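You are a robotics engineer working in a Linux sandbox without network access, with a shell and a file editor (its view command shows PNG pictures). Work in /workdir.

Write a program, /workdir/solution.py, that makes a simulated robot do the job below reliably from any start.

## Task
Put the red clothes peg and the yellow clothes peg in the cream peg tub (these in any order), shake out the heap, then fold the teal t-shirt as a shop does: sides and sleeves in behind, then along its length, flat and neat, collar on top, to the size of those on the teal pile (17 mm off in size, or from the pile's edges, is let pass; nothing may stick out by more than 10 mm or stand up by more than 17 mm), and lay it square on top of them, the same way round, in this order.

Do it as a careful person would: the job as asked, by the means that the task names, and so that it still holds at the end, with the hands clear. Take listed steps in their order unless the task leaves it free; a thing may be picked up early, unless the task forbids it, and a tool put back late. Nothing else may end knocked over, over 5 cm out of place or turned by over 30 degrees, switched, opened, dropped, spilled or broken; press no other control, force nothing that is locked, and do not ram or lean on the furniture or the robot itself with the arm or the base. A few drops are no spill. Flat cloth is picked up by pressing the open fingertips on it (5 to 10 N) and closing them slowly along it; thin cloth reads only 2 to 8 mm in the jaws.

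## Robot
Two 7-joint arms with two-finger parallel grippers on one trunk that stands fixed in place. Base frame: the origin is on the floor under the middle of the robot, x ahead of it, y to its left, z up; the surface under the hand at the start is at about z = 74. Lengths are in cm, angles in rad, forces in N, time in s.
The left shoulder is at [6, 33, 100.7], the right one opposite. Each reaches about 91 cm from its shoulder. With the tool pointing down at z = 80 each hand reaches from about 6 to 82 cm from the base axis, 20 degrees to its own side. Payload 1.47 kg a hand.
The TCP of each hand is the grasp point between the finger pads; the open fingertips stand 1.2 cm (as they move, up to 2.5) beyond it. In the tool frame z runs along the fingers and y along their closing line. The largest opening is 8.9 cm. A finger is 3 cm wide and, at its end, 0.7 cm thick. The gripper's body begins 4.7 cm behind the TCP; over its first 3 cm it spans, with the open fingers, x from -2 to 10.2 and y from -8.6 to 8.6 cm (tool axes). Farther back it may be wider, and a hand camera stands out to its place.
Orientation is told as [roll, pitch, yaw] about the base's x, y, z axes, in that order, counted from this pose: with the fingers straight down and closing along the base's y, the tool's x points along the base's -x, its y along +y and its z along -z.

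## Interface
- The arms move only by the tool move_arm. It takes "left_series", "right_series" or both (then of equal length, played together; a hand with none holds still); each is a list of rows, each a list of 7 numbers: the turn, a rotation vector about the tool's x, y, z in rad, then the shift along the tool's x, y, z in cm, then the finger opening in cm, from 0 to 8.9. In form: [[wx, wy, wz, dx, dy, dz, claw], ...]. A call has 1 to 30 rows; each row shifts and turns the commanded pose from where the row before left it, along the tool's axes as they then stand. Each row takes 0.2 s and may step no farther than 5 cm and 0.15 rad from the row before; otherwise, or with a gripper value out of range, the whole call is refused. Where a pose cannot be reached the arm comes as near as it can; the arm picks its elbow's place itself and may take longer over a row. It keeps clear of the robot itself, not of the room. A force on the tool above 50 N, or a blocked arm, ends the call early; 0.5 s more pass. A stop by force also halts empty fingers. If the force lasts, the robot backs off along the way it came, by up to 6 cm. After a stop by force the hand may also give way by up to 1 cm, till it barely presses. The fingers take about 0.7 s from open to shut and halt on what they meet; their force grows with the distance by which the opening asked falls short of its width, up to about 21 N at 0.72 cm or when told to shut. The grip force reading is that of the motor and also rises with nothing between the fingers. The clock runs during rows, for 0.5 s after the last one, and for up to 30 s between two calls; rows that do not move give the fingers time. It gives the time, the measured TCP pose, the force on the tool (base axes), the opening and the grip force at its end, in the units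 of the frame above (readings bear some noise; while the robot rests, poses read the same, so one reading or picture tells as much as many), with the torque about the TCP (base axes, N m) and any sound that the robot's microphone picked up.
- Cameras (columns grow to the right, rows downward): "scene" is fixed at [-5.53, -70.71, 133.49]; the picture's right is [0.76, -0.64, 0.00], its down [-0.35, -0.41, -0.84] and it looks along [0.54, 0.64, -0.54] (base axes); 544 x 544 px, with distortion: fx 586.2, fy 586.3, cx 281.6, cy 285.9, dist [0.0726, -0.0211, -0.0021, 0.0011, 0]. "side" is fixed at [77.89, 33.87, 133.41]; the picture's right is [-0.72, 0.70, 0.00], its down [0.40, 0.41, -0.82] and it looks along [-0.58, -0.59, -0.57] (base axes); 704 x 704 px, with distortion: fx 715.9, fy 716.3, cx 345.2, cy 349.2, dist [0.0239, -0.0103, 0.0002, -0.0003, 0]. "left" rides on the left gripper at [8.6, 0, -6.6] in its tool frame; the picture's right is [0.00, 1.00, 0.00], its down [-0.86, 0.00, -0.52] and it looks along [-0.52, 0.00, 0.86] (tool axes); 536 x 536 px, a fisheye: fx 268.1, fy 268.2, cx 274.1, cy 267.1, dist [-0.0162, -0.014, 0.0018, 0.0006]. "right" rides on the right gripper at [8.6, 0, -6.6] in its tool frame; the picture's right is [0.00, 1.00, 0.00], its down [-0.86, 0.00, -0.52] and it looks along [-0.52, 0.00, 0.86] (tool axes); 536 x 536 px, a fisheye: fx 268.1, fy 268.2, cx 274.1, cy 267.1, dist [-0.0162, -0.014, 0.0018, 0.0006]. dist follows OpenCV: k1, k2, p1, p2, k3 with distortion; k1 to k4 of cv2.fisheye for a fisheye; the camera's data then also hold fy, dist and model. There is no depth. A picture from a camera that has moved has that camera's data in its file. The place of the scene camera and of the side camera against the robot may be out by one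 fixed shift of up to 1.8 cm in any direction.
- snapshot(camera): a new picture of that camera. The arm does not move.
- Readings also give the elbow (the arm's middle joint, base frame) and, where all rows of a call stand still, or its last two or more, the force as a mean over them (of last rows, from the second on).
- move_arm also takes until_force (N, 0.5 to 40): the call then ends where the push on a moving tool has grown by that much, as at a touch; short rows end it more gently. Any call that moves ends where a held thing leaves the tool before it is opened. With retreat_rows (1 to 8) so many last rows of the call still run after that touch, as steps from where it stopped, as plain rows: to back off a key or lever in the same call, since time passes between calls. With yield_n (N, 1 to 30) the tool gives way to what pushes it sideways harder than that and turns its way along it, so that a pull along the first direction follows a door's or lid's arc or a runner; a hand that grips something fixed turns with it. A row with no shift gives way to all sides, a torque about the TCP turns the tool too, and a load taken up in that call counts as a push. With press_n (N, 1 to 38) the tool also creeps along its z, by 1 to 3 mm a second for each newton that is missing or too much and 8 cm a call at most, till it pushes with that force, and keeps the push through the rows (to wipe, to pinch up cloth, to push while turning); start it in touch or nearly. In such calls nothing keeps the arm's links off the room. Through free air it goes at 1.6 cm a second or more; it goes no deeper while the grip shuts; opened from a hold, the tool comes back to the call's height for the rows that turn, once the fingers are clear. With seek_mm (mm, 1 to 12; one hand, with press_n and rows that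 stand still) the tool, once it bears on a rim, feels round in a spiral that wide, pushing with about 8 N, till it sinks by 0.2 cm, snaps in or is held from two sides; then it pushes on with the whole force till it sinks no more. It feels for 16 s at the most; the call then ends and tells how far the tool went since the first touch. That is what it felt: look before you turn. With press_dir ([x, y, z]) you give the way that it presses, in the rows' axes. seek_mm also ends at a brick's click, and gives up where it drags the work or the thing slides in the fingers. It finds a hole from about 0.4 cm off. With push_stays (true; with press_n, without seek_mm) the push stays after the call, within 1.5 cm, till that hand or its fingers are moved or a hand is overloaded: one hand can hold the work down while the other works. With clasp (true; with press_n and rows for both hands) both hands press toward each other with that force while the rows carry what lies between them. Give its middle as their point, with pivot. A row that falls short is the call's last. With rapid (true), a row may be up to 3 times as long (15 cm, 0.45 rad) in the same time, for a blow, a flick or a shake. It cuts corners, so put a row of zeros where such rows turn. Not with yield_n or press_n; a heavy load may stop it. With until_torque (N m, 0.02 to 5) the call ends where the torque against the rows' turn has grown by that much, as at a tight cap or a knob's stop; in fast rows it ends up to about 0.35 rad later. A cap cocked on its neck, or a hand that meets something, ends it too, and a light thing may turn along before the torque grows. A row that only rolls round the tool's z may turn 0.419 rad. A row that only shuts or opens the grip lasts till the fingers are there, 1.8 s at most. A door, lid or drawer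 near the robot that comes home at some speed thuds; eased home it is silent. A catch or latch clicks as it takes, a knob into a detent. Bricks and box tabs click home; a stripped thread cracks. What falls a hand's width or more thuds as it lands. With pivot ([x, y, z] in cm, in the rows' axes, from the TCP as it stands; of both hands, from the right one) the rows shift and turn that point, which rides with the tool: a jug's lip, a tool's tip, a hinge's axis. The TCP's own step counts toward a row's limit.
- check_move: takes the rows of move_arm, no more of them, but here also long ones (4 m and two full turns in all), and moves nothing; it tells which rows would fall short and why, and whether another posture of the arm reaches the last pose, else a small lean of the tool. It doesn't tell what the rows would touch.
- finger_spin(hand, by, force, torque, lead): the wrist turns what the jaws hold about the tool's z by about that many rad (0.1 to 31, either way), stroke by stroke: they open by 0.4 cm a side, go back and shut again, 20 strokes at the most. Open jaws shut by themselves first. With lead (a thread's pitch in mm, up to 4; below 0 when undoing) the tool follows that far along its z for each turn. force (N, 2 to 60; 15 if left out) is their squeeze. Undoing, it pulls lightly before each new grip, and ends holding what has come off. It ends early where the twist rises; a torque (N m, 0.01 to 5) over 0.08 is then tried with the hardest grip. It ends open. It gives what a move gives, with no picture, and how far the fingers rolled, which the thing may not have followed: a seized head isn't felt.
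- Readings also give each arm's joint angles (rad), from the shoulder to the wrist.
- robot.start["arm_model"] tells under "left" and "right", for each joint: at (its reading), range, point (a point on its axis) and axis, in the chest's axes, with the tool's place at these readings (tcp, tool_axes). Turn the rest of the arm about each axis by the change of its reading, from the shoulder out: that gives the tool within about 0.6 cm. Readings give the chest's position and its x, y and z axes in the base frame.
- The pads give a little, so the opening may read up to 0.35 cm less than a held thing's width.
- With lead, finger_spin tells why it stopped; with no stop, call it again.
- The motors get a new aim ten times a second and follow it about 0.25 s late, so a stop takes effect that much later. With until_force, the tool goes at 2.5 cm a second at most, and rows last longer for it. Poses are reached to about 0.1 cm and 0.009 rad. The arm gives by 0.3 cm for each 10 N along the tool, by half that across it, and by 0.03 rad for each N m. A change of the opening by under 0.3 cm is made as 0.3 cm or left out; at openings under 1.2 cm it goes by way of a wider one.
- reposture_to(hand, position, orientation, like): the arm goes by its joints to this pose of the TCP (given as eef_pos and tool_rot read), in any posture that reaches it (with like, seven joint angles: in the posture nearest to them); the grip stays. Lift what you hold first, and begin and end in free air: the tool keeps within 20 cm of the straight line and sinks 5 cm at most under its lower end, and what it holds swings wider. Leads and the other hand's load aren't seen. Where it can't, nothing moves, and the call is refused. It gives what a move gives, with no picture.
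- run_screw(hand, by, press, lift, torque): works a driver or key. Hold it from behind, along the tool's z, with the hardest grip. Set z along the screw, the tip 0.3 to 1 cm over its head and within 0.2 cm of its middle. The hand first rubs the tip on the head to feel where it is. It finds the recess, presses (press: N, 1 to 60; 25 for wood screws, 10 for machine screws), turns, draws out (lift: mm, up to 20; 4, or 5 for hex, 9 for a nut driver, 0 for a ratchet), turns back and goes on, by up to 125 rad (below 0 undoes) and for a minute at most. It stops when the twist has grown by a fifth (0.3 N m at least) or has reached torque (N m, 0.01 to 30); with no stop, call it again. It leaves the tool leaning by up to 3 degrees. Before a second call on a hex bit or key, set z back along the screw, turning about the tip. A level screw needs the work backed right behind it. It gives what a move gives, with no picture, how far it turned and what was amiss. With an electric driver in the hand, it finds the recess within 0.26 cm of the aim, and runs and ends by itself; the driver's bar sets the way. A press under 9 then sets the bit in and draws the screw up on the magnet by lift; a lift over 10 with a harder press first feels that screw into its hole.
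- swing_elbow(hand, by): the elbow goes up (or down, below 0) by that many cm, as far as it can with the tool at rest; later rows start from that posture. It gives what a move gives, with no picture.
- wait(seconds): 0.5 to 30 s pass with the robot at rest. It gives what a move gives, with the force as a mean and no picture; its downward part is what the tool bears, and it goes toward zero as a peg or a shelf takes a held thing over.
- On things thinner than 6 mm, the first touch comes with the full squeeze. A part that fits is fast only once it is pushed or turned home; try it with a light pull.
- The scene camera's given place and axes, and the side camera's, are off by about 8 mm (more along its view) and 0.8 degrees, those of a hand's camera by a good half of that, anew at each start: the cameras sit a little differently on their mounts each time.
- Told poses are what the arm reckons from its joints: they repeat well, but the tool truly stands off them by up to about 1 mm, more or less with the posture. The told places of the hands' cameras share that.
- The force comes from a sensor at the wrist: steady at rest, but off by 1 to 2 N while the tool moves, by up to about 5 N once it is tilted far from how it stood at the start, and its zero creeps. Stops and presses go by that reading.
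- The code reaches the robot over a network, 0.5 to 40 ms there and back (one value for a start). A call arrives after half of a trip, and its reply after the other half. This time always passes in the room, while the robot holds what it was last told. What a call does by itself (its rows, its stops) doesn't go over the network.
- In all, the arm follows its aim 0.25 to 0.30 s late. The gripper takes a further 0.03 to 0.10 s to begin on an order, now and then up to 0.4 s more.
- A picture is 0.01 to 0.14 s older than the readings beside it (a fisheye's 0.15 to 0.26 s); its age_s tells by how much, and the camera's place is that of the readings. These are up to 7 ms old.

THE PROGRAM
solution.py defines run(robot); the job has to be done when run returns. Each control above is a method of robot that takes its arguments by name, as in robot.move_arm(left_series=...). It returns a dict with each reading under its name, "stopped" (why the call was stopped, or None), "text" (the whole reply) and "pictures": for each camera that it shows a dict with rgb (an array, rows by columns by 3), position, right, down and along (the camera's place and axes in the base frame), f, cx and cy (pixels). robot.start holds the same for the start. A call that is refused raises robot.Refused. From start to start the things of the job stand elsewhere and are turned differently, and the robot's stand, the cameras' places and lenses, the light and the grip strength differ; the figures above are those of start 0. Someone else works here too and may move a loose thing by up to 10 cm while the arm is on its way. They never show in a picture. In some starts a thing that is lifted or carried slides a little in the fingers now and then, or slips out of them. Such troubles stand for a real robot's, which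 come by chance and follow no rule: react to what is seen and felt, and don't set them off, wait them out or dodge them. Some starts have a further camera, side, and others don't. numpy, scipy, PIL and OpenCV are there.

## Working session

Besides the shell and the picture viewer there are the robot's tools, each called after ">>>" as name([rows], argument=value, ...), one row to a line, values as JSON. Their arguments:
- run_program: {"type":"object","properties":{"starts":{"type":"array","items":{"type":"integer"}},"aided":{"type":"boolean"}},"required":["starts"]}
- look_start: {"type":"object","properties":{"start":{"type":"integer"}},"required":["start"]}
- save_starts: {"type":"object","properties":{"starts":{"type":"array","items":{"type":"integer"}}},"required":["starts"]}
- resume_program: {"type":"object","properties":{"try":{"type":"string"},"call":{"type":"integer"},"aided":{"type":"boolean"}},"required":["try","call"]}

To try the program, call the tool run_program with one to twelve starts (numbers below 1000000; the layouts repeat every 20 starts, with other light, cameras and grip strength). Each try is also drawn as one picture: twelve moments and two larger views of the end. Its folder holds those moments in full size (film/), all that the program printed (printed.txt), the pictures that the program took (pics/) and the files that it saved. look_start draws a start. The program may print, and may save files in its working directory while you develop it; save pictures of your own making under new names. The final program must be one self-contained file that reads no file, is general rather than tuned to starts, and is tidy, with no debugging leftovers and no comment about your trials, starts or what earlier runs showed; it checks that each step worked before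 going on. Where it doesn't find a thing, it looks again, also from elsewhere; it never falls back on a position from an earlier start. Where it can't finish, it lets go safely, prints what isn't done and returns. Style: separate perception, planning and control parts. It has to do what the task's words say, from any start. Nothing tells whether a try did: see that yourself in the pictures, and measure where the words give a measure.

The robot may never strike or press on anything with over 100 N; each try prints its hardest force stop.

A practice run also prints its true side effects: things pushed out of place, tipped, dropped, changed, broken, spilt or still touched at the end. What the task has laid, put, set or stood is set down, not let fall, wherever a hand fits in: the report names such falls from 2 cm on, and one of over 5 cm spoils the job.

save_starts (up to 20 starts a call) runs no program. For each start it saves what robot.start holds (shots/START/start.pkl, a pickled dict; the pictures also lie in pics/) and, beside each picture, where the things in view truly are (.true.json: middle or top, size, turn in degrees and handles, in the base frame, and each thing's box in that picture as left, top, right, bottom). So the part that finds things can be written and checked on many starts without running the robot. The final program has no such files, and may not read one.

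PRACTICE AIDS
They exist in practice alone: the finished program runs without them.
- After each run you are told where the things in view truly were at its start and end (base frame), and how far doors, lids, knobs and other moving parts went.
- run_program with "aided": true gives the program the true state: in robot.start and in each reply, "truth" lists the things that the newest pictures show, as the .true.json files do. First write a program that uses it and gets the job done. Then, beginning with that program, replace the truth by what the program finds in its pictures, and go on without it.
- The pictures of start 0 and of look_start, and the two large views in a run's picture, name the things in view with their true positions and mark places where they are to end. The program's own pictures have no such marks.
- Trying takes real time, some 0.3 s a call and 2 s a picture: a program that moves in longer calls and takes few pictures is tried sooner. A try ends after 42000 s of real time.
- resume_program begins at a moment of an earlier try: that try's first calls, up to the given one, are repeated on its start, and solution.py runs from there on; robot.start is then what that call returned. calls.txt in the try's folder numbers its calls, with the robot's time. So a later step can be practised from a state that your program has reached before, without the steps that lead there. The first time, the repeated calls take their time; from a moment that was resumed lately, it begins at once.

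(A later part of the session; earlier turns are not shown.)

```bash
cd /workdir; cat src/p6_control.py src/p7_job.py
```

```text
# ---------------------------------------------------------------------------
# Control
# ---------------------------------------------------------------------------

MOST_ROWS = 30
BRISK, STEADY, GENTLE = 34.0, 19.0, 11.0
PINCH_TRIES = 3


class Arms:
    """Moves the hands, and keeps the poses that they were last told."""

    def __init__(self, robot):
        self.robot, self.reading = robot, robot.start
        self.aim = {}
        for hand in HANDS:
            roll = SIDE[hand] * self.reading[hand + "_joint angles"][6]
            self.aim[hand] = self.measured(hand, azimuth(hand, self.reading[hand + "_eef_pos"]) + PI + roll, self.gap(hand))

    def measured(self, hand, near_yaw, opening):
        axes = Rotation.from_euler("xyz", self.reading[hand + "_tool_rot"]).as_matrix() @ POINTING_DOWN
        return Pose.of_tool(np.array(self.reading[hand + "_eef_pos"], float), axes, near_yaw, opening)

    def gap(self, hand):
        return self.reading[hand + "_finger_gap"]

    def holding(self):
        return [hand for hand in HANDS if self.aim[hand].opening == 0 and self.gap(hand) > 0.08]

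    def play(self, paths, **options):
        """Plays one pose a row; tells whether the hands got to the end."""
        scale = 3 if options.get("rapid") else 1
        paths = in_short_steps({hand: [self.aim[hand], *path] for hand, path in paths.items()}, 4.9 * scale, 0.145 * scale)
        for first in range(0, len(next(iter(paths.values()))), MOST_ROWS):
            parts = {hand: [self.aim[hand], *path[first:first + MOST_ROWS]] for hand, path in paths.items()}
            self.reading = self.robot.move_arm(**{hand + "_series": rows_along(part) for hand, part in parts.items()}, **options)
            if not all([self._note_end(hand, part, "press_n" in options) for hand, part in parts.items()]):
                return False
        return True

    def _note_end(self, hand, path, pressed):
        end = path[-1]
        now = self.measured(hand, end.yaw, end.opening)
        off = np.abs(np.subtract(now, end))
        cut_short = self.reading["stopped"] or "out of reach" in self.reading["text"]
        if cut_short or off[:2 if pressed else 3].max() > 1.2 or off[3:6].max() > 0.08:
            nearest = min(path, key=lambda pose: distance(pose[:3], now[:3]))
            self.aim[hand] = self.measured(hand, nearest.yaw, end.opening)
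            return False
        if pressed:
            end = end.but(z=now.z - 0.3)
        elif distance(path[-2][:3], end[:3]) < 1.6:
            end = end.but(at=now.at, z=now.z)
        self.aim[hand] = end
        return True

    def glide(self, goals, speed=BRISK):
        """Goes smoothly to a pose, or through a list of poses, for each hand named."""
        routes = {hand: [goal] if isinstance(goal, Pose) else goal for hand, goal in goals.items()}
        routes = {hand: [self.aim[hand]] + [within_reach(hand, pose) for pose in route] for hand, route in routes.items()}
        return self.play(eased(routes, speed), rapid=True)

    def reach(self, goals, speed=BRISK):
        if not self.glide(goals, speed):
            raise Mishap("a hand did not get to its place")

    def check_grip(self, hands, arrived=True):
        if not arrived or set(hands) - set(self.holding()):
            raise Mishap("the grip was lost or the way was blocked")

    def carry(self, goals, speed=STEADY):
        self.check_grip(goals, self.glide(goals, speed))

    def settle_elbow(self, hand):
        """Sets the elbow upright again; left to itself it drifts toward the trunk or a joint's end."""
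        aim = self.aim[hand]
        toward = azimuth(hand, aim.at)
        if abs(self.reading[hand + "_joint angles"][2]) > 0.3:
            like = [-SIDE[hand] * toward, 0, 0, 1.7, 0, 1.5, SIDE[hand] * (aim.yaw - toward - PI)]
            with suppress(self.robot.Refused):
                self.reading = self.robot.reposture_to(hand=hand, position=self.reading[hand + "_eef_pos"],
                                                       orientation=self.reading[hand + "_tool_rot"], like=list(map(float, like)))
                self.aim[hand] = self.measured(hand, aim.yaw, aim.opening)

    def lower_to_touch(self, hand, z, force):
        start = self.aim[hand]
        self.play({hand: straight(start, start.but(z=z), int((start.z - z) / 0.35) + 1)}, until_force=force)

    def set_opening(self, hands, opening):
        self.play({hand: [self.aim[hand].but(opening=opening)] for hand in hands})

    def pinch(self, starts, pinches):
        """Presses the open fingertips on the cloth and shuts them along it; a hand that gets too little tries farther in."""
        routes = {hand: [pose.moved(pinches[hand].bite.way_in * pinches[hand].sweep, 8), pose.moved(up=3), pose]
                  for hand, pose in starts.items()}
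        for tries in range(1, PINCH_TRIES + 1):
            self.reach(routes)
            if not self.play({hand: closing_path(self.aim[hand], pinches[hand]) for hand in routes}, press_n=6):
                self.set_opening(routes, 0)
            again = {hand: pose.moved(tries * (0.9 * pinches[hand].sweep - 0.5 * pinches[hand].camera))
                     for hand, pose in starts.items() if self.gap(hand) <= pinches[hand].bite.least_gap}
            if not again:
                return
            routes = {hand: [starts[hand].moved(up=3), pose.moved(up=3), pose] for hand, pose in again.items()}
        raise Mishap("the cloth could not be pinched")

    def stroke(self, way, heights, length):
        self.play({hand: stroke_path(hand, self.aim[hand], way, height, length) for hand, height in heights.items()}, rapid=True)

    def let_go(self, hands=HANDS):
        """Opens where the hands are and rises clear."""
        opened = {hand: self.aim[hand].but(opening=max(self.aim[hand].opening, 3.5)) for hand in hands}
        self.play({hand: [pose.moved(up=up) for up in (0.02, 0.04, 1, 4, 8)] for hand, pose in opened.items()})


class Cameras:
    """The hands' cameras, with their mount errors taken out once these are known."""

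    def __init__(self, robot, arms):
        self.robot, self.arms = robot, arms
        self.mounts = {hand: np.zeros(6) for hand in HANDS}

    def picture(self, hand):
        return Picture(self.robot.snapshot(camera=hand)["pictures"][hand], self.mounts[hand], self.arms.gap(hand))

    def calibrate(self, hand, shots):
        self.mounts[hand] = calibrate_mount(shots)


# ---------------------------------------------------------------------------
# The job
# ---------------------------------------------------------------------------

PEG_SLOTS = {"red": 1.6, "yellow": -1.6}
PEG_TRIES, SPREAD_TRIES, FOLD_TRIES = 5, 16, 3
SURVEY_MIDDLE = {LEFT: np.array([45.0, 0.0, 0.0]), RIGHT: np.array([44.0, -48.0, 0.0])}
SURVEY_VIEWS = (((0, -5, 108), 0.5 * PI, 0), ((8, 0, 116), PI, 0), ((2, 5, 108), PI, 0.5), ((0, 7, 111), 1.45 * PI, 0))
PARKED_LEFT = Pose.of((42, 18), 109.5, PI, opening=WIDE)
SIDE_STROKE = 2
PAT_PLACES = (-8.6, -3.6, 1.4, 6.0)
MOST_OVERHANG = 1.4


class Job:
    """The steps of the job. Each looks at its result, and raises Mishap or Unfinished if that is not right."""

    def __init__(self, robot):
        self.arms = Arms(robot)
        self.cameras = Cameras(robot, self.arms)
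        self.board = self.board_home = self.workspace = None
        self.on_pile = False

    # Looking

    def survey(self, first_shots):
        """Calibrates both hand cameras from several sides and finds the board."""
        shots = {hand: [first_shots[hand]] for hand in HANDS}
        for offset, yaw, lean in SURVEY_VIEWS:
            self.arms.glide({hand: Pose.of_camera(SURVEY_MIDDLE[hand] + offset, yaw, lean * AHEAD) for hand in HANDS})
            for hand in HANDS:
                shots[hand].append(self.cameras.picture(hand).data)
        for hand in HANDS:
            self.cameras.calibrate(hand, shots[hand])
        self.look_at_board()
        self.board_home = self.board

    def rise_to(self, goals):
        self.arms.glide({hand: [self.arms.aim[hand].but(z=max(self.arms.aim[hand].z, 88)), goal] for hand, goal in goals.items()})

    def views_of_board(self):
        """Pictures of the board and what is on it: from above, then from other places."""
        middle = np.array([*(self.board.origin if self.board else SURVEY_MIDDLE[RIGHT][:2]), 0])
        for offset, yaw in (((6, 0, 112), PI), ((8, 10, 120), PI), ((0, -6, 114), 0.6 * PI)):
            self.rise_to({LEFT: PARKED_LEFT, RIGHT: Pose.of_camera(middle + offset, yaw)})
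            yield self.cameras.picture(RIGHT)

    def search(self, name, find):
        for picture in self.views_of_board():
            found = find(picture)
            if found is not None:
                return found, picture
        raise Unfinished(f"the {name} was not found")

    def look_at_board(self):
        self.board, picture = self.search("board", find_board)
        return picture

    def look_at_pile(self, top=PILE_TOP):
        def find(picture):
            return find_pile(picture, self.board, top)

        return find(self.look_at_board()) or self.search("pile", find)[0]

    def trace_pile(self, pile, top):
        pictures = []
        for pose in corner_views(pile):
            self.rise_to({RIGHT: pose})
            pictures.append(self.cameras.picture(RIGHT))
        return pile_outline(pictures, pile, top)

    def look_at_shirt(self):
        y = self.workspace.lane.world([45, 0])[1] if self.workspace else 0.0
        for x, z in ((45, 109.5), (40, 120)):
            self.rise_to({hand: Pose.of((x, y + SIDE[hand] * 13), z, PI, opening=WIDE) for hand in HANDS})
            for hand in HANDS:
                self.arms.settle_elbow(hand)
            pictures = [self.cameras.picture(hand) for hand in HANDS]
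            self.workspace = Workspace(self.board, find_basin(pictures[0]))
            with suppress(Mishap):
                return Silhouette(pictures, self.board)
        raise Unfinished("the shirt was not found")

    # The pegs

    def put_pegs_away(self):
        """Puts in the tub each peg that is not seen there."""
        for colour in PEG_SLOTS:
            self.put_peg_away(colour)

    def put_peg_away(self, colour):
        for tries_left in range(PEG_TRIES, -1, -1):
            tub, picture = self.search("peg tub", find_tub)
            if peg_in_tub(picture, tub, colour):
                return
            if not tries_left:
                raise Unfinished(f"the {colour} peg is not in the tub")
            peg = find_peg(picture, colour) or self.search(f"{colour} peg", lambda picture: find_peg(picture, colour))[0]
            try:
                self.pick_peg(peg, colour)
                self.set_peg_down(PEG_SLOTS[colour])
            except Mishap:
                self.release_peg()

    def pick_peg(self, peg, colour):
        def over(place):
            return Pose.of(place.origin, 85.5, PI + wrapped(place.angle, PI), opening=3.6)

        floor = BOARD_TOP if (np.abs(self.board.local(peg.origin)) < BOARD_HALF).all() else TABLE
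        self.arms.reach({RIGHT: over(peg)})
        close_up = find_peg(self.cameras.picture(RIGHT), colour, floor)
        if close_up is None or distance(close_up.origin, peg.origin) > 3:
            raise Mishap("the peg has been moved")
        self.arms.reach({RIGHT: [over(close_up).but(z=82), over(close_up).but(z=floor + 2.6)]}, STEADY)
        self.arms.lower_to_touch(RIGHT, floor + 0.23, 6)
        self.arms.set_opening([RIGHT], 0)
        self.arms.carry({RIGHT: self.arms.aim[RIGHT].but(z=82.5)})

    def set_peg_down(self, slot):
        tub = find_tub(self.cameras.picture(RIGHT))
        for place in ((-6, 0), (-10, -5)):
            if tub is None:
                self.arms.carry({RIGHT: Pose.of(self.board.world((0, 10)) + place, 88, PI)})
                tub = find_tub(self.cameras.picture(RIGHT))
        if tub is None:
            raise Mishap("the peg tub is not in view")
        tub = Place(tub.origin, wrapped(tub.angle, PI / 2))
        above = Pose.of(tub.world([0, slot]), BOARD_TOP + TUB_HEIGHT + 1.6, PI + tub.angle)
        self.arms.carry({RIGHT: above})
        self.arms.carry({RIGHT: above.but(z=BOARD_TOP + 2.2)}, GENTLE)
        self.arms.lower_to_touch(RIGHT, BOARD_TOP + 0.2, 3)
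        self.arms.set_opening([RIGHT], 2.4)
        self.arms.glide({RIGHT: self.arms.aim[RIGHT].but(z=86)}, STEADY)

    def release_peg(self):
        """After a mishap with a peg: sets it down if it is still held, and lets go."""
        if self.arms.holding():
            self.arms.lower_to_touch(RIGHT, TABLE + 0.2, 3)
            self.arms.let_go([RIGHT])

    # Spreading the shirt out

    def spread_out(self):
        """Takes the shirt up and lays it out until it lies flat on its face, hem far; gives its outline and frame."""
        shakes = lays = 0
        for _ in range(SPREAD_TRIES):
            seen = self.look_at_shirt()
            lying = seen.lying()
            if ready_to_fold(lying, self.workspace.lane):
                return seen, lying.place
            pinches = hem_pinches(lying.hem, lying.face_up) if lying and lays < 3 else {}
            try:
                if pinches and all(self.workspace.can_pinch(pinch.at) for pinch in pinches.values()):
                    shakes, lays = 0, lays + 1
                    self.lay_by_hem(self.turn_round(pinches) if hands_would_cross(pinches) else pinches)
                else:
                    shakes, lays = shakes + 1, 0
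                    spread_wide = box_around(seen.outline)[2] > 21
                    self.shake_out(end_pinches(seen, self.workspace, shakes % 3 == 0 or (shakes % 3 == 2 and spread_wide)))
            except Mishap:
                self.put_down()
        raise Unfinished("the shirt would not lie flat")

    def take_up(self, pinches, lane, along, z, widest=np.inf):
        starts, hold = self.workspace.plan_hold(pinches, lane)
        self.arms.pinch(starts, pinches)
        hold = hold._replace(span=min(distance(self.arms.aim[LEFT].at, self.arms.aim[RIGHT].at), widest))
        self.arms.carry(hold.lift_route(self.arms.aim, along, z))
        return hold

    def lay_down(self, hold, route):
        self.arms.carry(hold.route(*route))
        self.arms.stroke(hold.lane.along, dict.fromkeys(HANDS, 0.8), 3)

    def shake_out(self, pinches):
        """Shakes the shirt while it hangs slack, draws it taut, and lays it down toward the robot."""
        hold = self.take_up(pinches, self.workspace.lane, 42, 113, widest=30)
        hold = hold._replace(span=max(hold.span, 26))
        jerks = hold.route(*[(45, 124), (45, 124), (41, 113), (41, 113)] * 3)
        self.arms.check_grip(HANDS, self.arms.play(jerks, rapid=True))
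        taut, rows = hold._replace(span=46), int((46 - hold.span) / 0.7) + 1
        self.arms.play({hand: straight(self.arms.aim[hand], taut.pose(hand, 41, 113), rows) for hand in HANDS}, until_force=3)
        self.arms.check_grip(HANDS)
        hold = hold._replace(span=distance(self.arms.aim[LEFT].at, self.arms.aim[RIGHT].at) - 1.0)
        self.arms.carry(hold.route((43, 113), (60, 113), (62, 107), (45, 87.5), (28, 75.6)), 21)
        self.arms.let_go()

    def lay_by_hem(self, pinches):
        hold = self.take_up(pinches, self.workspace.lane, 16, 118.6)
        self.lay_down(hold, [(18, 115.6), (30, 108.6), (HEM_AT - 5.5, 76.6), (HEM_AT - 2, 74.9)])

    def turn_round(self, pinches):
        """Takes the hem with the hands changed over and puts it down crosswise; gives the pinches that can now be made."""
        lane = self.workspace.lane
        crosswise = Place(lane.world([47, 0]), lane.angle + PI / 2)
        hold = self.take_up(changed_over(pinches), crosswise, -4, 114)
        self.lay_down(hold, [(-9.5, 107), (-9.5, 95), (5, 76.6), (8, 74.9)])
        hem = self.look_at_shirt().hem()
        if hem is None or distance(hem.mean(0), crosswise.world([10, 0])) > 6:
            raise Mishap("the hem did not come down flat")
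        return hem_pinches(hem, face_up=True)

    def put_down(self):
        """After a mishap: lays what the hands still hold on the table and lets go."""
        aim, lane = self.arms.aim, self.workspace.lane
        lifted = [hand for hand in self.arms.holding() if aim[hand].z > 95 or self.on_pile]
        span = distance(aim[LEFT].at, aim[RIGHT].at)
        if len(lifted) == 2 and span > 18:
            hold = Hold(lane, min(span, 30), {hand: aim[hand].yaw for hand in HANDS})
            self.arms.glide(hold.route((55, 105), (30, 77)), STEADY)
        elif lifted:
            hand, other = HANDS if lifted == [LEFT] else HANDS[::-1]
            self.arms.let_go([other])
            self.rise_to({other: Pose.of((35, SIDE[other] * 50), 112, PI, opening=WIDE)})
            self.arms.glide({hand: [aim[hand].but(z=116), Pose.of(lane.world([62, -SIDE[hand] * 4]), 120, PI)]}, STEADY)
            self.arms.glide({hand: Pose.of(lane.world([28, SIDE[hand] * 10]), 76, PI)}, STEADY)
            self.on_pile = False
        self.arms.let_go()

    # Folding and stacking

    def fold_over(self, folds, rows, stroke):
        pinches = {hand: fold.pinch for hand, fold in folds.items()}
        self.arms.pinch(self.workspace.pinch_poses(pinches), pinches)
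        paths = {hand: fold_path(hand, self.arms.aim[hand], fold, rows) for hand, fold in folds.items()}
        if not self.arms.play(paths, rapid=True):
            self.arms.glide({hand: path[-1].but(lean=UPRIGHT) for hand, path in paths.items()}, GENTLE)
        self.arms.stroke(pinches[LEFT].sweep, {hand: fold.height for hand, fold in folds.items()}, stroke)
        return self.look_at_shirt()

    def fold(self, seen, shirt):
        for side in (-1, 1):
            seen = self.fold_over(side_fold(seen, shirt, side), 10, SIDE_STROKE)
            if any(abs(max(side * seen.extent(shirt, 1, *band)) - CREASE) > 2.0 for band in ((4, 16), (24, 36))):
                raise Mishap("a side did not fold in straight")
        seen = self.fold_over(length_fold(seen, shirt), 14, 5)
        if not packet_is_neat(seen, shirt):
            raise Mishap("the shirt did not fold in half neatly")
        return seen

    def stack(self, seen, shirt):
        """Lays the folded shirt on the pile and pats it flat; tells whether it lies square."""
        pile = self.look_at_pile()
        self.push_board(board_shift(self.board, pile.place, seen))
        pile = self.look_at_pile()
        pile = squared_up(pile, self.trace_pile(pile, PILE_TOP))
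        self.carry_packet(self.look_at_shirt(), shirt, pile.place)
        self.pat_flat(pile.place)
        return overhang(self.trace_pile(pile, STACK_TOP), pile) < MOST_OVERHANG

    def carry_packet(self, seen, shirt, pile):
        packet, length = packet_frame(seen, shirt)
        pinches = packet_pinches(seen, packet, length / 2 - GRIP_FROM_COLLAR)
        self.arms.pinch(self.workspace.pinch_poses(pinches), pinches)
        left, right = (self.arms.aim[hand].at for hand in HANDS)
        span, grip = distance(left, right), Place((left + right) / 2, packet.angle)
        release = Place(pile.world(packet.local(grip.origin)), pile.angle)
        self.arms.carry(packet_route(grip, span, LIFTING), 13)
        self.arms.carry(packet_route(release, span, STACKING[:1]), 13)
        self.on_pile = True
        self.arms.carry(packet_route(release, span, STACKING[1:]), GENTLE)
        self.arms.play({hand: leaving_path(self.arms.aim[hand], SIDE[hand] * pile.across) for hand in HANDS})

    def pat_flat(self, pile):
        paths = [pat_path(pile, along) for along in PAT_PLACES]
        self.rise_to({LEFT: PARKED_LEFT, RIGHT: paths[0][0]})
        for path in paths:
            if not self.arms.play({RIGHT: path}):
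                self.arms.let_go([RIGHT])

    def take_off_pile(self):
        """Takes the shirt back to the table by its crease."""
        pile = self.look_at_pile(STACK_TOP)
        place = pile.place
        pinch = Pinch(place.world([3.2 - pile.length / 2, 0]), place.along, -place.across, Bite(5.0), PILE_TOP + 0.6)
        self.arms.pinch({RIGHT: pinch_pose(RIGHT, pinch, pinch.camera)}, {RIGHT: pinch})
        self.arms.carry({RIGHT: [self.arms.aim[RIGHT].moved(place.along * along, up) for along, up in ((3, 8), (10, 22), (10, 38))]})
        self.put_down()

    def push_board(self, shift):
        if abs(shift @ self.board.across) > 1.0:
            down, along, up = push_route(self.board, shift)
            self.arms.glide({RIGHT: down})
            self.arms.glide({RIGHT: along}, 7)
            self.arms.glide({RIGHT: up})

    def put_board_back(self):
        for _ in range(3):
            along, across = self.board.local(self.board_home.origin)
            if abs(across) < 1.5 and abs(along) < 4.0:
                return
            self.push_board(self.board_home.origin - self.board.origin)
            self.look_at_board()
        raise Unfinished("the board is not back in its place")

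    def fold_and_stack(self):
        for _ in range(FOLD_TRIES):
            try:
                if self.on_pile:
                    self.take_off_pile()
                seen, shirt = self.spread_out()
                if self.stack(self.fold(seen, shirt), shirt):
                    return
            except Mishap:
                self.put_down()
            finally:
                self.put_board_back()
        raise Unfinished("the shirt does not lie square on the pile" if self.on_pile else "the shirt is not folded and on the pile")


def run(robot):
    job = Job(robot)
    try:
        job.survey(robot.start["pictures"])
        job.put_pegs_away()
        job.fold_and_stack()
        job.put_pegs_away()
    except (Unfinished, Mishap, robot.Refused) as trouble:
        job.arms.let_go()
        print("Not done:", trouble)
```

```bash
cd /workdir; cat dev/wrap.py; cat dev/b6.py; tail -40 runs/030_start138/log.txt | cut -c1-260
```

```text
# ======================= development wrapper =======================
import os, sys, time, pickle, traceback
_LOG = open('log.txt', 'w'); _T0 = time.time()
np.set_printoptions(precision=2, suppress=True, linewidth=250)
def log(*a): print(*a, file=_LOG, flush=True)
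def start_no(): return int(os.getcwd().split('start')[-1].split('_')[0])
def where():
    names = []; f = sys._getframe(1)
    while f:
        if type(f.f_locals.get('self')).__name__ == 'Job' and not f.f_code.co_name.startswith('<'): names.append(f.f_code.co_name)
        f = f.f_back
    return [n for n in names[::-1] if n not in ('fold_and_stack', 'rise_to', 'views_of_board', 'search')] or ['-']
class Timeout(BaseException): pass
BUDGET = 9000
class Proxy:
    close_ups = True
    def __init__(s, r): s.r = r; s.start = r.start; s.Refused = r.Refused; s.n = 0; s.job = None; s.cam = 'side' if 'side' in r.start['pictures'] else 'scene'; s.truth = None
    def move_arm(s, **k):
        if time.time() - _T0 > BUDGET: raise Timeout()
        t0 = time.time(); r = s.r.move_arm(**k); s.n += 1; w = where(); s.last = r
        hs = [h for h in HANDS if h + '_series' in k]
        extra = ' | '.join(l for l in r['text'].split('\n') if not l.startswith(('time', 'left_', 'right_', 'chest')) and 'joints allow' not in l and not l.startswith('stopped'))
        log(f"#{s.n} t={r['time']} rt={time.time()-t0:.0f} n={len(k[hs[0]+'_series'])} {'/'.join(w[-2:])}", *[f"{h[0].upper()}{np.round(r[h+'_eef_pos'],1).tolist()} F{r[h+'_ft_force']} g{r[h+'_finger_gap']} " + (f"j{np.round(r[h+'_joint angles'],1).tolist()}".replace(' ', '') if 'carry_packet' in w or 'fold' in w else f"e{np.round(r[h+'_elbow']).astype(int).tolist()}") for h in hs],
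            *[f'{a}={b}' for a, b in k.items() if 'series' not in a and a != 'rapid'], (r['stopped'] or '')[:90], extra[:250])
        if w[-1] == 'carry_packet' and s.close_ups and (s.job.arms.holding() or 'press_n' in k):
            s.outside(w[-1])
            for h in HANDS: cv2.imwrite(f'h{s.n:03d}_{h}.jpg', s.r.snapshot(camera=h)['pictures'][h]['rgb'][..., ::-1]); s.n += 1
        elif s.job and s.job.arms.holding() and any(r[h + '_finger_gap'] > .08 for h in hs) and 'peg' not in ''.join(w) and 'press_n' not in k: s.outside(w[-1])
        return r
    def reposture_to(s, **k):
        t0 = time.time()
        try: r = s.r.reposture_to(**k)
        except s.Refused as e: log('   reposture refused', e); raise
        s.n += 1; h = k['hand']; log(f"#{s.n} t={r['time']} rt={time.time()-t0:.0f} reposture {h}", s.job.arms.reading[h + '_joint angles'], '->', r[h + '_joint angles'], r[h + '_elbow'], np.subtract(r[h + '_eef_pos'], k['position']))
        return r
    def outside(s, tag):
        for cam in ([c for c in ('scene', 'side') if c in s.start['pictures']] if tag == 'carry_packet' else [s.cam]):
            p = s.r.snapshot(camera=cam)['pictures'][cam]; s.n += 1; im = p['rgb'][..., ::-1]
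            if tag == 'carry_packet':
                c = np.mean([s.job.arms.aim[h][:3] if False else s.last[h + '_eef_pos'] for h in HANDS], 0); c[2] = max(c[2] - 11, 80)
                q = (c - p['position']) @ np.array([p['right'], p['down'], p['along']]).T; k = 400 / 36 * q[2] / p['f']
                u, v = q[0] / q[2] * p['f'] + p['cx'], q[1] / q[2] * p['f'] + p['cy']
                im = cv2.warpAffine(np.ascontiguousarray(im), np.array([[k, 0, 200 - k * u], [0, k, 200 - k * v]]), (400, 400), flags=cv2.INTER_CUBIC)
                cv2.imwrite(f'o{s.n:03d}_{cam}_{tag}.jpg', im)
            else: cv2.imwrite(f'o{s.n:03d}_{tag}.jpg', im)
    def snapshot(s, camera):
        r = s.r.snapshot(camera=camera); s.n += 1; w = where(); s.truth = r.get('truth')
        pickle.dump(dict(r['pictures'][camera], truth=r.get('truth'), mount=s.job.cameras.mounts[camera], gap=s.job.arms.gap(camera), board=s.job.board and tuple(s.job.board), where=w), open(f'v{s.n:03d}_{camera}.pkl', 'wb'))
        t = [t for t in r.get('truth') or [] if t['name'] == 'teal t-shirt']
        log(f'#{s.n} snap {camera}', '/'.join(w[-2:]), {k: t[0][k] for k in ('own_corners', 'neck', 'lies_open', 'top_z') if k in t[0]} if t and camera == RIGHT and 'peg' not in ''.join(w) and 'survey' not in w else '')
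        if camera == RIGHT and ('look_at_shirt' in w or 'stack' in w): s.outside('look')
        return r
def _spy(owner, name, show):
    f = getattr(owner, name) if isinstance(owner, type) else owner[name]
    def g(*a, **k):
        r = f(*a, **k); log('   >', name, show(r, *a)); return r
    if isinstance(owner, type): setattr(owner, name, g)
    else: owner[name] = g
_spy(Silhouette, 'lying', lambda r, s: r and ('UP' if r.face_up else 'dn', 'FLAT' if r.flat else 'hem', round(distance(*r.hem), 1), r.place.origin, round(wrapped(r.place.angle - PI), 3)))
_spy(globals(), 'hands_would_cross', lambda r, *a: ('TURN' if r else 'HEM', [p.at for p in a[0].values()]))
_spy(globals(), 'side_fold', lambda r, s, sh, side: (side, [s.extent(sh, 1, *band) for band in ((2, 8), (10, 20), (24, 30), (32, 38))]))
_spy(globals(), 'length_fold', lambda r, s, sh: (0, [s.extent(sh, 1, *band) for band in ((2, 8), (10, 20), (24, 30), (32, 38))]))
_spy(globals(), 'end_pinches', lambda r, *a: (a[2], [p.at for p in r.values()]))
_spy(globals(), 'find_pile', lambda r, *a: r)
_spy(globals(), 'find_board', lambda r, *a: r)
_spy(globals(), 'packet_frame', lambda r, s, sh: (r, 'len', s.extent(r[0], 0, 4.5, 6), s.extent(r[0], 0, -6, -4.5), 'w', s.extent(r[0], 1, -7, -3), s.extent(r[0], 1, 4, 7)))
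_mi = Mishap.__init__
def _mishap(s, *a): log('   !! Mishap', a, where()); _mi(s, *a)
Mishap.__init__ = _mishap
_ji = Job.__init__
def _job(s, robot): _ji(s, robot); robot.job = s
Job.__init__ = _job
_run = run
def variant(n): pass
def main(p): _run(p)
def run(robot):
    variant(start_no())
    try: main(Proxy(robot))
    except Timeout: log('TIMEOUT'); print('dev timeout')
    except Exception: log(traceback.format_exc()); print('CRASH')
    log('END', round(time.time() - _T0))

_spy(globals(), 'squared_up', lambda r, *a: r)
_spy(globals(), 'overhang', lambda r, *a: r)
_spy(globals(), 'packet_is_neat', lambda r, *a: r)
_tp = Job.trace_pile
def trace_pile(self, pile, top):
    o = _tp(self, pile, top); n = self.arms.robot.n
    pickle.dump(dict(outline=o, pile=(tuple(pile.place), pile.length, pile.width)), open(f'p{n:03d}.pk', 'wb'))
    return o
Job.trace_pile = trace_pile
_st = Job.stack
_su = squared_up
def squared_up(*a):
    global PILE; PILE = _su(*a); return PILE
_cp = Job.carry_packet
def carry_packet(self, *a):
    _cp(self, *a); self.look_at_board(); log('BEFORE PATS', overhang(self.trace_pile(PILE, STACK_TOP), PILE))
Job.carry_packet = carry_packet
def pat_flat(self, pile):
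    paths = [pat_path(pile, along) for along in PAT_PLACES]
    self.rise_to({LEFT: PARKED_LEFT, RIGHT: paths[0][0]})
    for path in paths:
        self.arms.play({RIGHT: path}); self.cameras.picture(RIGHT)
    self.look_at_board()
Job.pat_flat = pat_flat
_stack = Job.stack
def stack(self, *a):
    ok = _stack(self, *a); pile = PILE.place; k = ORDER.index(start_no()); log('MAIN DONE', ok)
    if k // 3 % 2 == 0:
        log('EXTRA hard presses')
        for along in (-9.8, -7):
            spots = [Pose.of(pile.world([along, across]), PILE_TOP, pile.angle + PI, opening=2.4) for across in (6.2, 0, -6.2)]
            self.rise_to({RIGHT: spots[0].moved(up=6)})
            self.arms.play({RIGHT: [s.moved(up=up) for s in spots for up in (5.5, 2.4, 0.8, 0.2, -0.25, -0.25, -0.25, 2.4, 5.5)]}); self.cameras.picture(RIGHT)
    else:
        log('EXTRA strokes')
        for across in (6.3, -6.3, 0):
            def at(along, up): return Pose.of(pile.world([along, across]), PILE_TOP + up, pile.angle + PI / 2, opening=2.4)
            self.rise_to({RIGHT: at(-9.5, 6)})
            self.arms.play({RIGHT: [at(*q) for q in ((-9.5, 3), (-9.3, 1.5), (-8, 1.3), (-6, 1.3), (-4, 1.3), (-2, 1.3), (0, 1.3), (2, 1.3), (4, 1.4), (5, 3), (5, 6))]}); self.cameras.picture(RIGHT)
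    self.look_at_board(); log('AFTER EXTRA', overhang(self.trace_pile(PILE, STACK_TOP), PILE))
    return ok
Job.stack = stack
ORDER = [132, 133, 122, 120, 123, 126, 127, 134, 135, 136, 138, 139]
def variant(n):
    global GRIP_DEPTH, STACKING, PAT_HEIGHT, PAT_PLACES
    k = ORDER.index(n); GRIP_DEPTH = (2.7, 2.2)[k % 2]; roll, slack = ((0, 0.1), (-0.15, -0.4), (-0.28, -1.0))[k % 3]
    STACKING = STACKING[:-1] + ((0, PILE_TOP + 1.5, 0.6, roll, slack),); PAT_HEIGHT = (0.55, 0.2)[k // 6]
    if k // 2 % 2: PAT_PLACES = PAT_PLACES[::-1]
    log('VAR', GRIP_DEPTH, roll, slack, PAT_HEIGHT, PAT_PLACES)
_neat = packet_is_neat
packet_is_neat = lambda seen, shirt: _neat(seen, shirt) or seen.print_area() > 35
MOST_OVERHANG = 9
FOLD_TRIES = 1
BUDGET = 11500
#65 t=90.5 rt=4 reposture right [0.833, -0.236, -0.438, 1.824, -0.101, 1.534, 0.408] -> [0.297, -0.211, 0.019, 1.826, 0.002, 1.527, 0.316] [5.0, -33.21, 130.39] [-0.02 -0.01  0.05]
#66 snap left spread_out/look_at_shirt 
#67 snap right spread_out/look_at_shirt {'own_corners': [[49.5, -23.8, 74.3], [54.6, 6.3, 74.3], [34.2, 18.8, 74.2], [25.4, -24.3, 74.8]], 'neck': [40.1, -6.0, 74.2], 'lies_open': 0.64, 'top_z': 76.7}
   > lying ('dn', 'hem', 30.1, array([51.83, -8.85]), -0.165)
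   > hands_would_cross ('HEM', [array([ 47.53, -22.18]), array([52.08,  5.15])])
#69 t=93.5 rt=21 n=10 lay_by_hem/take_up L[53.8, 5.0, 77.1] F[0.0, 0.0, 0.0] g3.39 e[24, 24, 123] R[49.2, -22.6, 77.0] F[0.2, 0.2, 0.3] g3.39 e[19, -31, 127]  
#70 t=95.4 rt=50 n=7 lay_by_hem/take_up L[52.5, 5.2, 76.7] F[1.5, -0.1, 3.9] g0.32 e[23, 25, 123] R[47.9, -22.2, 76.7] F[1.2, -0.3, 4.7] g0.35 e[18, -31, 128] press_n=6  
#71 t=99.2 rt=90 n=16 lay_by_hem/take_up L[18.6, 11.2, 121.0] F[0.2, 0.0, -0.4] g0.32 e[-7, 39, 127] R[13.6, -16.2, 121.1] F[0.5, 0.1, 0.0] g0.35 e[-13, -37, 123]  
#73 t=103.4 rt=109 n=18 lay_by_hem/lay_down L[68.3, 2.1, 77.3] F[-0.3, 0.1, 0.3] g0.35 e[32, 22, 111] R[63.4, -25.5, 77.3] F[-0.1, 0.2, 0.2] g0.35 e[27, -31, 122]  
#75 t=105.7 rt=50 n=8 lay_by_hem/lay_down L[73.1, 1.4, 85.4] F[-0.3, -0.1, -0.3] g2.52 e[32, 22, 111] R[68.6, -26.4, 85.3] F[0.5, 0.0, 0.4] g2.52 e[28, -32, 121]  
#77 t=108.5 rt=8 n=11 spread_out/look_at_shirt L[45.0, 5.2, 112.0] F[0.2, 0.0, -0.4] g8.79 e[11, 30, 130] R[44.9, -20.6, 111.9] F[0.2, -0.1, 0.1] g8.73 e[4, -32, 130]  
#78 snap left spread_out/look_at_shirt 
#79 snap right spread_out/look_at_shirt {'own_corners': [[64.4, -27.5, 74.3], [70.2, 3.4, 74.2], [34.8, 12.4, 75.7], [31.2, -26.3, 74.1]], 'neck': [25.5, -3.1, 74.2], 'lies_open': 0.95, 'top_z': 76.3}
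   > lying ('UP', 'FLAT', 30.3, array([ 67.28, -12.07]), -0.219)
   > hands_would_cross ('TURN', [array([ 62.84, -25.46]), array([67.67,  2.02])])
#81 t=111.7 rt=19 n=11 turn_round/take_up L[69.3, 1.7, 77.1] F[0.3, 0.0, 0.2] g3.36 e[32, 21, 109] R[64.5, -25.9, 77.0] F[0.0, 0.0, 0.3] g3.45 e[28, -32, 121]  
#82 t=113.6 rt=51 n=7 turn_round/take_up L[68.0, 2.0, 76.7] F[0.9, 0.1, 4.6] g0.35 e[31, 21, 111] R[63.2, -25.5, 76.7] F[0.8, -0.4, 5.4] g0.32 e[27, -32, 121] press_n=6  
#83 t=117.4 rt=103 n=16 turn_round/take_up L[32.1, -9.5, 116.3] F[0.2, 0.1, -0.5] g0.35 e[11, 25, 129] R[59.6, -14.5, 116.4] F[0.0, 0.0, -0.2] g0.32 e[22, -30, 126]  
#85 t=120.6 rt=84 n=13 turn_round/lay_down L[34.4, 2.4, 77.3] F[0.2, -0.1, 0.4] g0.35 e[14, 25, 128] R[61.9, -2.8, 77.3] F[0.0, 0.0, 0.2] g0.32 e[30, -26, 117]  
#87 t=122.9 rt=44 n=8 turn_round/lay_down L[35.3, 7.6, 85.3] F[-0.1, 0.3, 0.3] g2.49 e[8, 31, 130] R[62.8, 2.4, 85.2] F[0.4, 0.1, 0.2] g2.44 e[29, -23, 117]  
#89 t=125.0 rt=4 n=7 turn_round/look_at_shirt L[45.0, 5.1, 112.1] F[0.6, 0.3, -0.1] g8.87 e[11, 30, 130] R[44.9, -20.6, 112.0] F[0.2, 0.2, 0.3] g8.87 e[4, -31, 130]  
#90 t=126.1 rt=2 reposture right [-0.093, -0.241, 0.344, 1.838, 0.075, 1.527, 0.239] -> [0.243, -0.22, 0.059, 1.833, 0.007, 1.529, 0.302] [4.7, -33.0, 130.39] [0.04 0.02 0.  ]
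#91 snap left turn_round/look_at_shirt 
#92 snap right turn_round/look_at_shirt {'own_corners': [[62.6, -1.5, 74.4], [33.3, 3.8, 74.6], [28.4, -12.0, 74.1], [64.3, -12.6, 74.2]], 'neck': [43.0, -13.6, 74.1], 'lies_open': 0.49, 'top_z': 78.5}
#94 t=128.5 rt=16 n=7 lay_by_hem/take_up L[61.8, -1.6, 76.9] F[0.0, 0.0, 0.1] g3.45 e[28, 20, 116] R[34.4, 3.0, 77.0] F[0.0, -0.1, 0.5] g3.45 e[17, -24, 127]  
#95 t=130.4 rt=79 n=7 lay_by_hem/take_up L[61.6, -3.0, 76.7] F[0.4, 1.5, 5.0] g0.35 e[28, 19, 115] R[34.3, 1.7, 76.7] F[1.0, 1.1, 3.7] g0.35 e[17, -25, 127] press_n=6  
#96 t=134.6 rt=159 n=18 lay_by_hem/take_up L[18.6, 11.1, 120.9] F[0.5, -0.1, -0.2] g0.32 e[-5, 40, 127] R[13.6, -16.2, 120.9] F[0.3, 0.3, -0.3] g0.32 e[-5, -47, 125]  
#98 t=138.8 rt=129 n=18 lay_by_hem/lay_down L[68.3, 2.0, 77.3] F[0.0, 0.1, 0.2] g0.32 e[31, 21, 111] R[63.5, -25.1, 77.5] F[0.1, 0.1, 0.3] g0.32 e[26, -23, 120]  
#100 t=141.1 rt=57 n=8 lay_by_hem/lay_down L[73.1, 1.2, 85.4] F[0.3, 0.2, 0.6] g2.52 e[31, 21, 111] R[68.6, -26.1, 85.4] F[0.1, 0.1, 0.9] g2.52 e[27, -24, 120]  
#102 t=143.5 rt=7 n=9 spread_out/look_at_shirt L[45.0, 5.2, 111.9] F[0.1, 0.2, -0.1] g8.76 e[11, 30, 130] R[44.9, -20.9, 111.9] F[0.2, 0.2, -0.1] g8.76 e[6, -38, 130]  
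#103 t=145.1 rt=4 reposture right [1.023, -0.29, -0.597, 1.845, -0.162, 1.534, 0.452] -> [0.293, -0.229, 0.007, 1.847, 0.003, 1.52, 0.3] [4.5, -33.4, 130.39] [ 0.03  0.03 -0.01]
#104 snap left spread_out/look_at_shirt 
#105 snap right spread_out/look_at_shirt {'own_corners': [[69.5, 2.3, 74.4], [64.4, -26.7, 74.5], [32.8, -25.4, 74.1], [38.5, 16.8, 75.1]], 'neck': [25.5, -5.0, 74.3], 'lies_open': 0.97, 'top_z': 76.8}
   > lying ('dn', 'FLAT', 29.5, array([ 67.42, -11.7 ]), -0.152)
   > side_fold (-1, [array([-15.12,  15.82]), array([-15.49,  15.8 ]), array([-21.47,  19.96]), array([-20.46,  20.36])])
#107 t=147.7 rt=7 n=8 fold/fold_over L[66.5, -1.4, 84.8] F[0.0, -0.5, 1.3] g2.99 j[0.3,1.0,0.5,1.0,-0.4,1.2,0.5] R[39.0, 9.9, 85.2] F[1.3, 0.0, 1.5] g2.99 j[0.6,0.4,0.3,1.9,-0.2,0.9,1.2] stopped in row 7 (right hand): the arm was blocked; the commanded pose is
   !! Mishap ('a hand did not get to its place',) ['fold', 'fold_over']
#108 t=150.0 rt=7 n=5 put_down L[66.8, -1.4, 89.6] F[0.0, -0.7, 3.2] g3.51 e[32, 24, 113] R[39.0, 10.4, 89.7] F[-0.1, 0.9, 2.3] g3.48 e[17, -24, 127] stopped in row 5 (left hand): the arm was blocked (arm near the other arm); the commanded  stops so far: 2
#109 t=151.9 rt=5 n=5 - L[66.7, -1.2, 94.7] F[0.0, -0.2, 0.1] g3.51 e[32, 22, 111] R[38.9, 10.1, 97.0] F[0.4, 0.1, -0.3] g3.48 e[15, -25, 128]  left hand out of reach, approached as far as the arm can: row 5 (row 5: the arm would meet the other arm; short by 2
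END 2773
```

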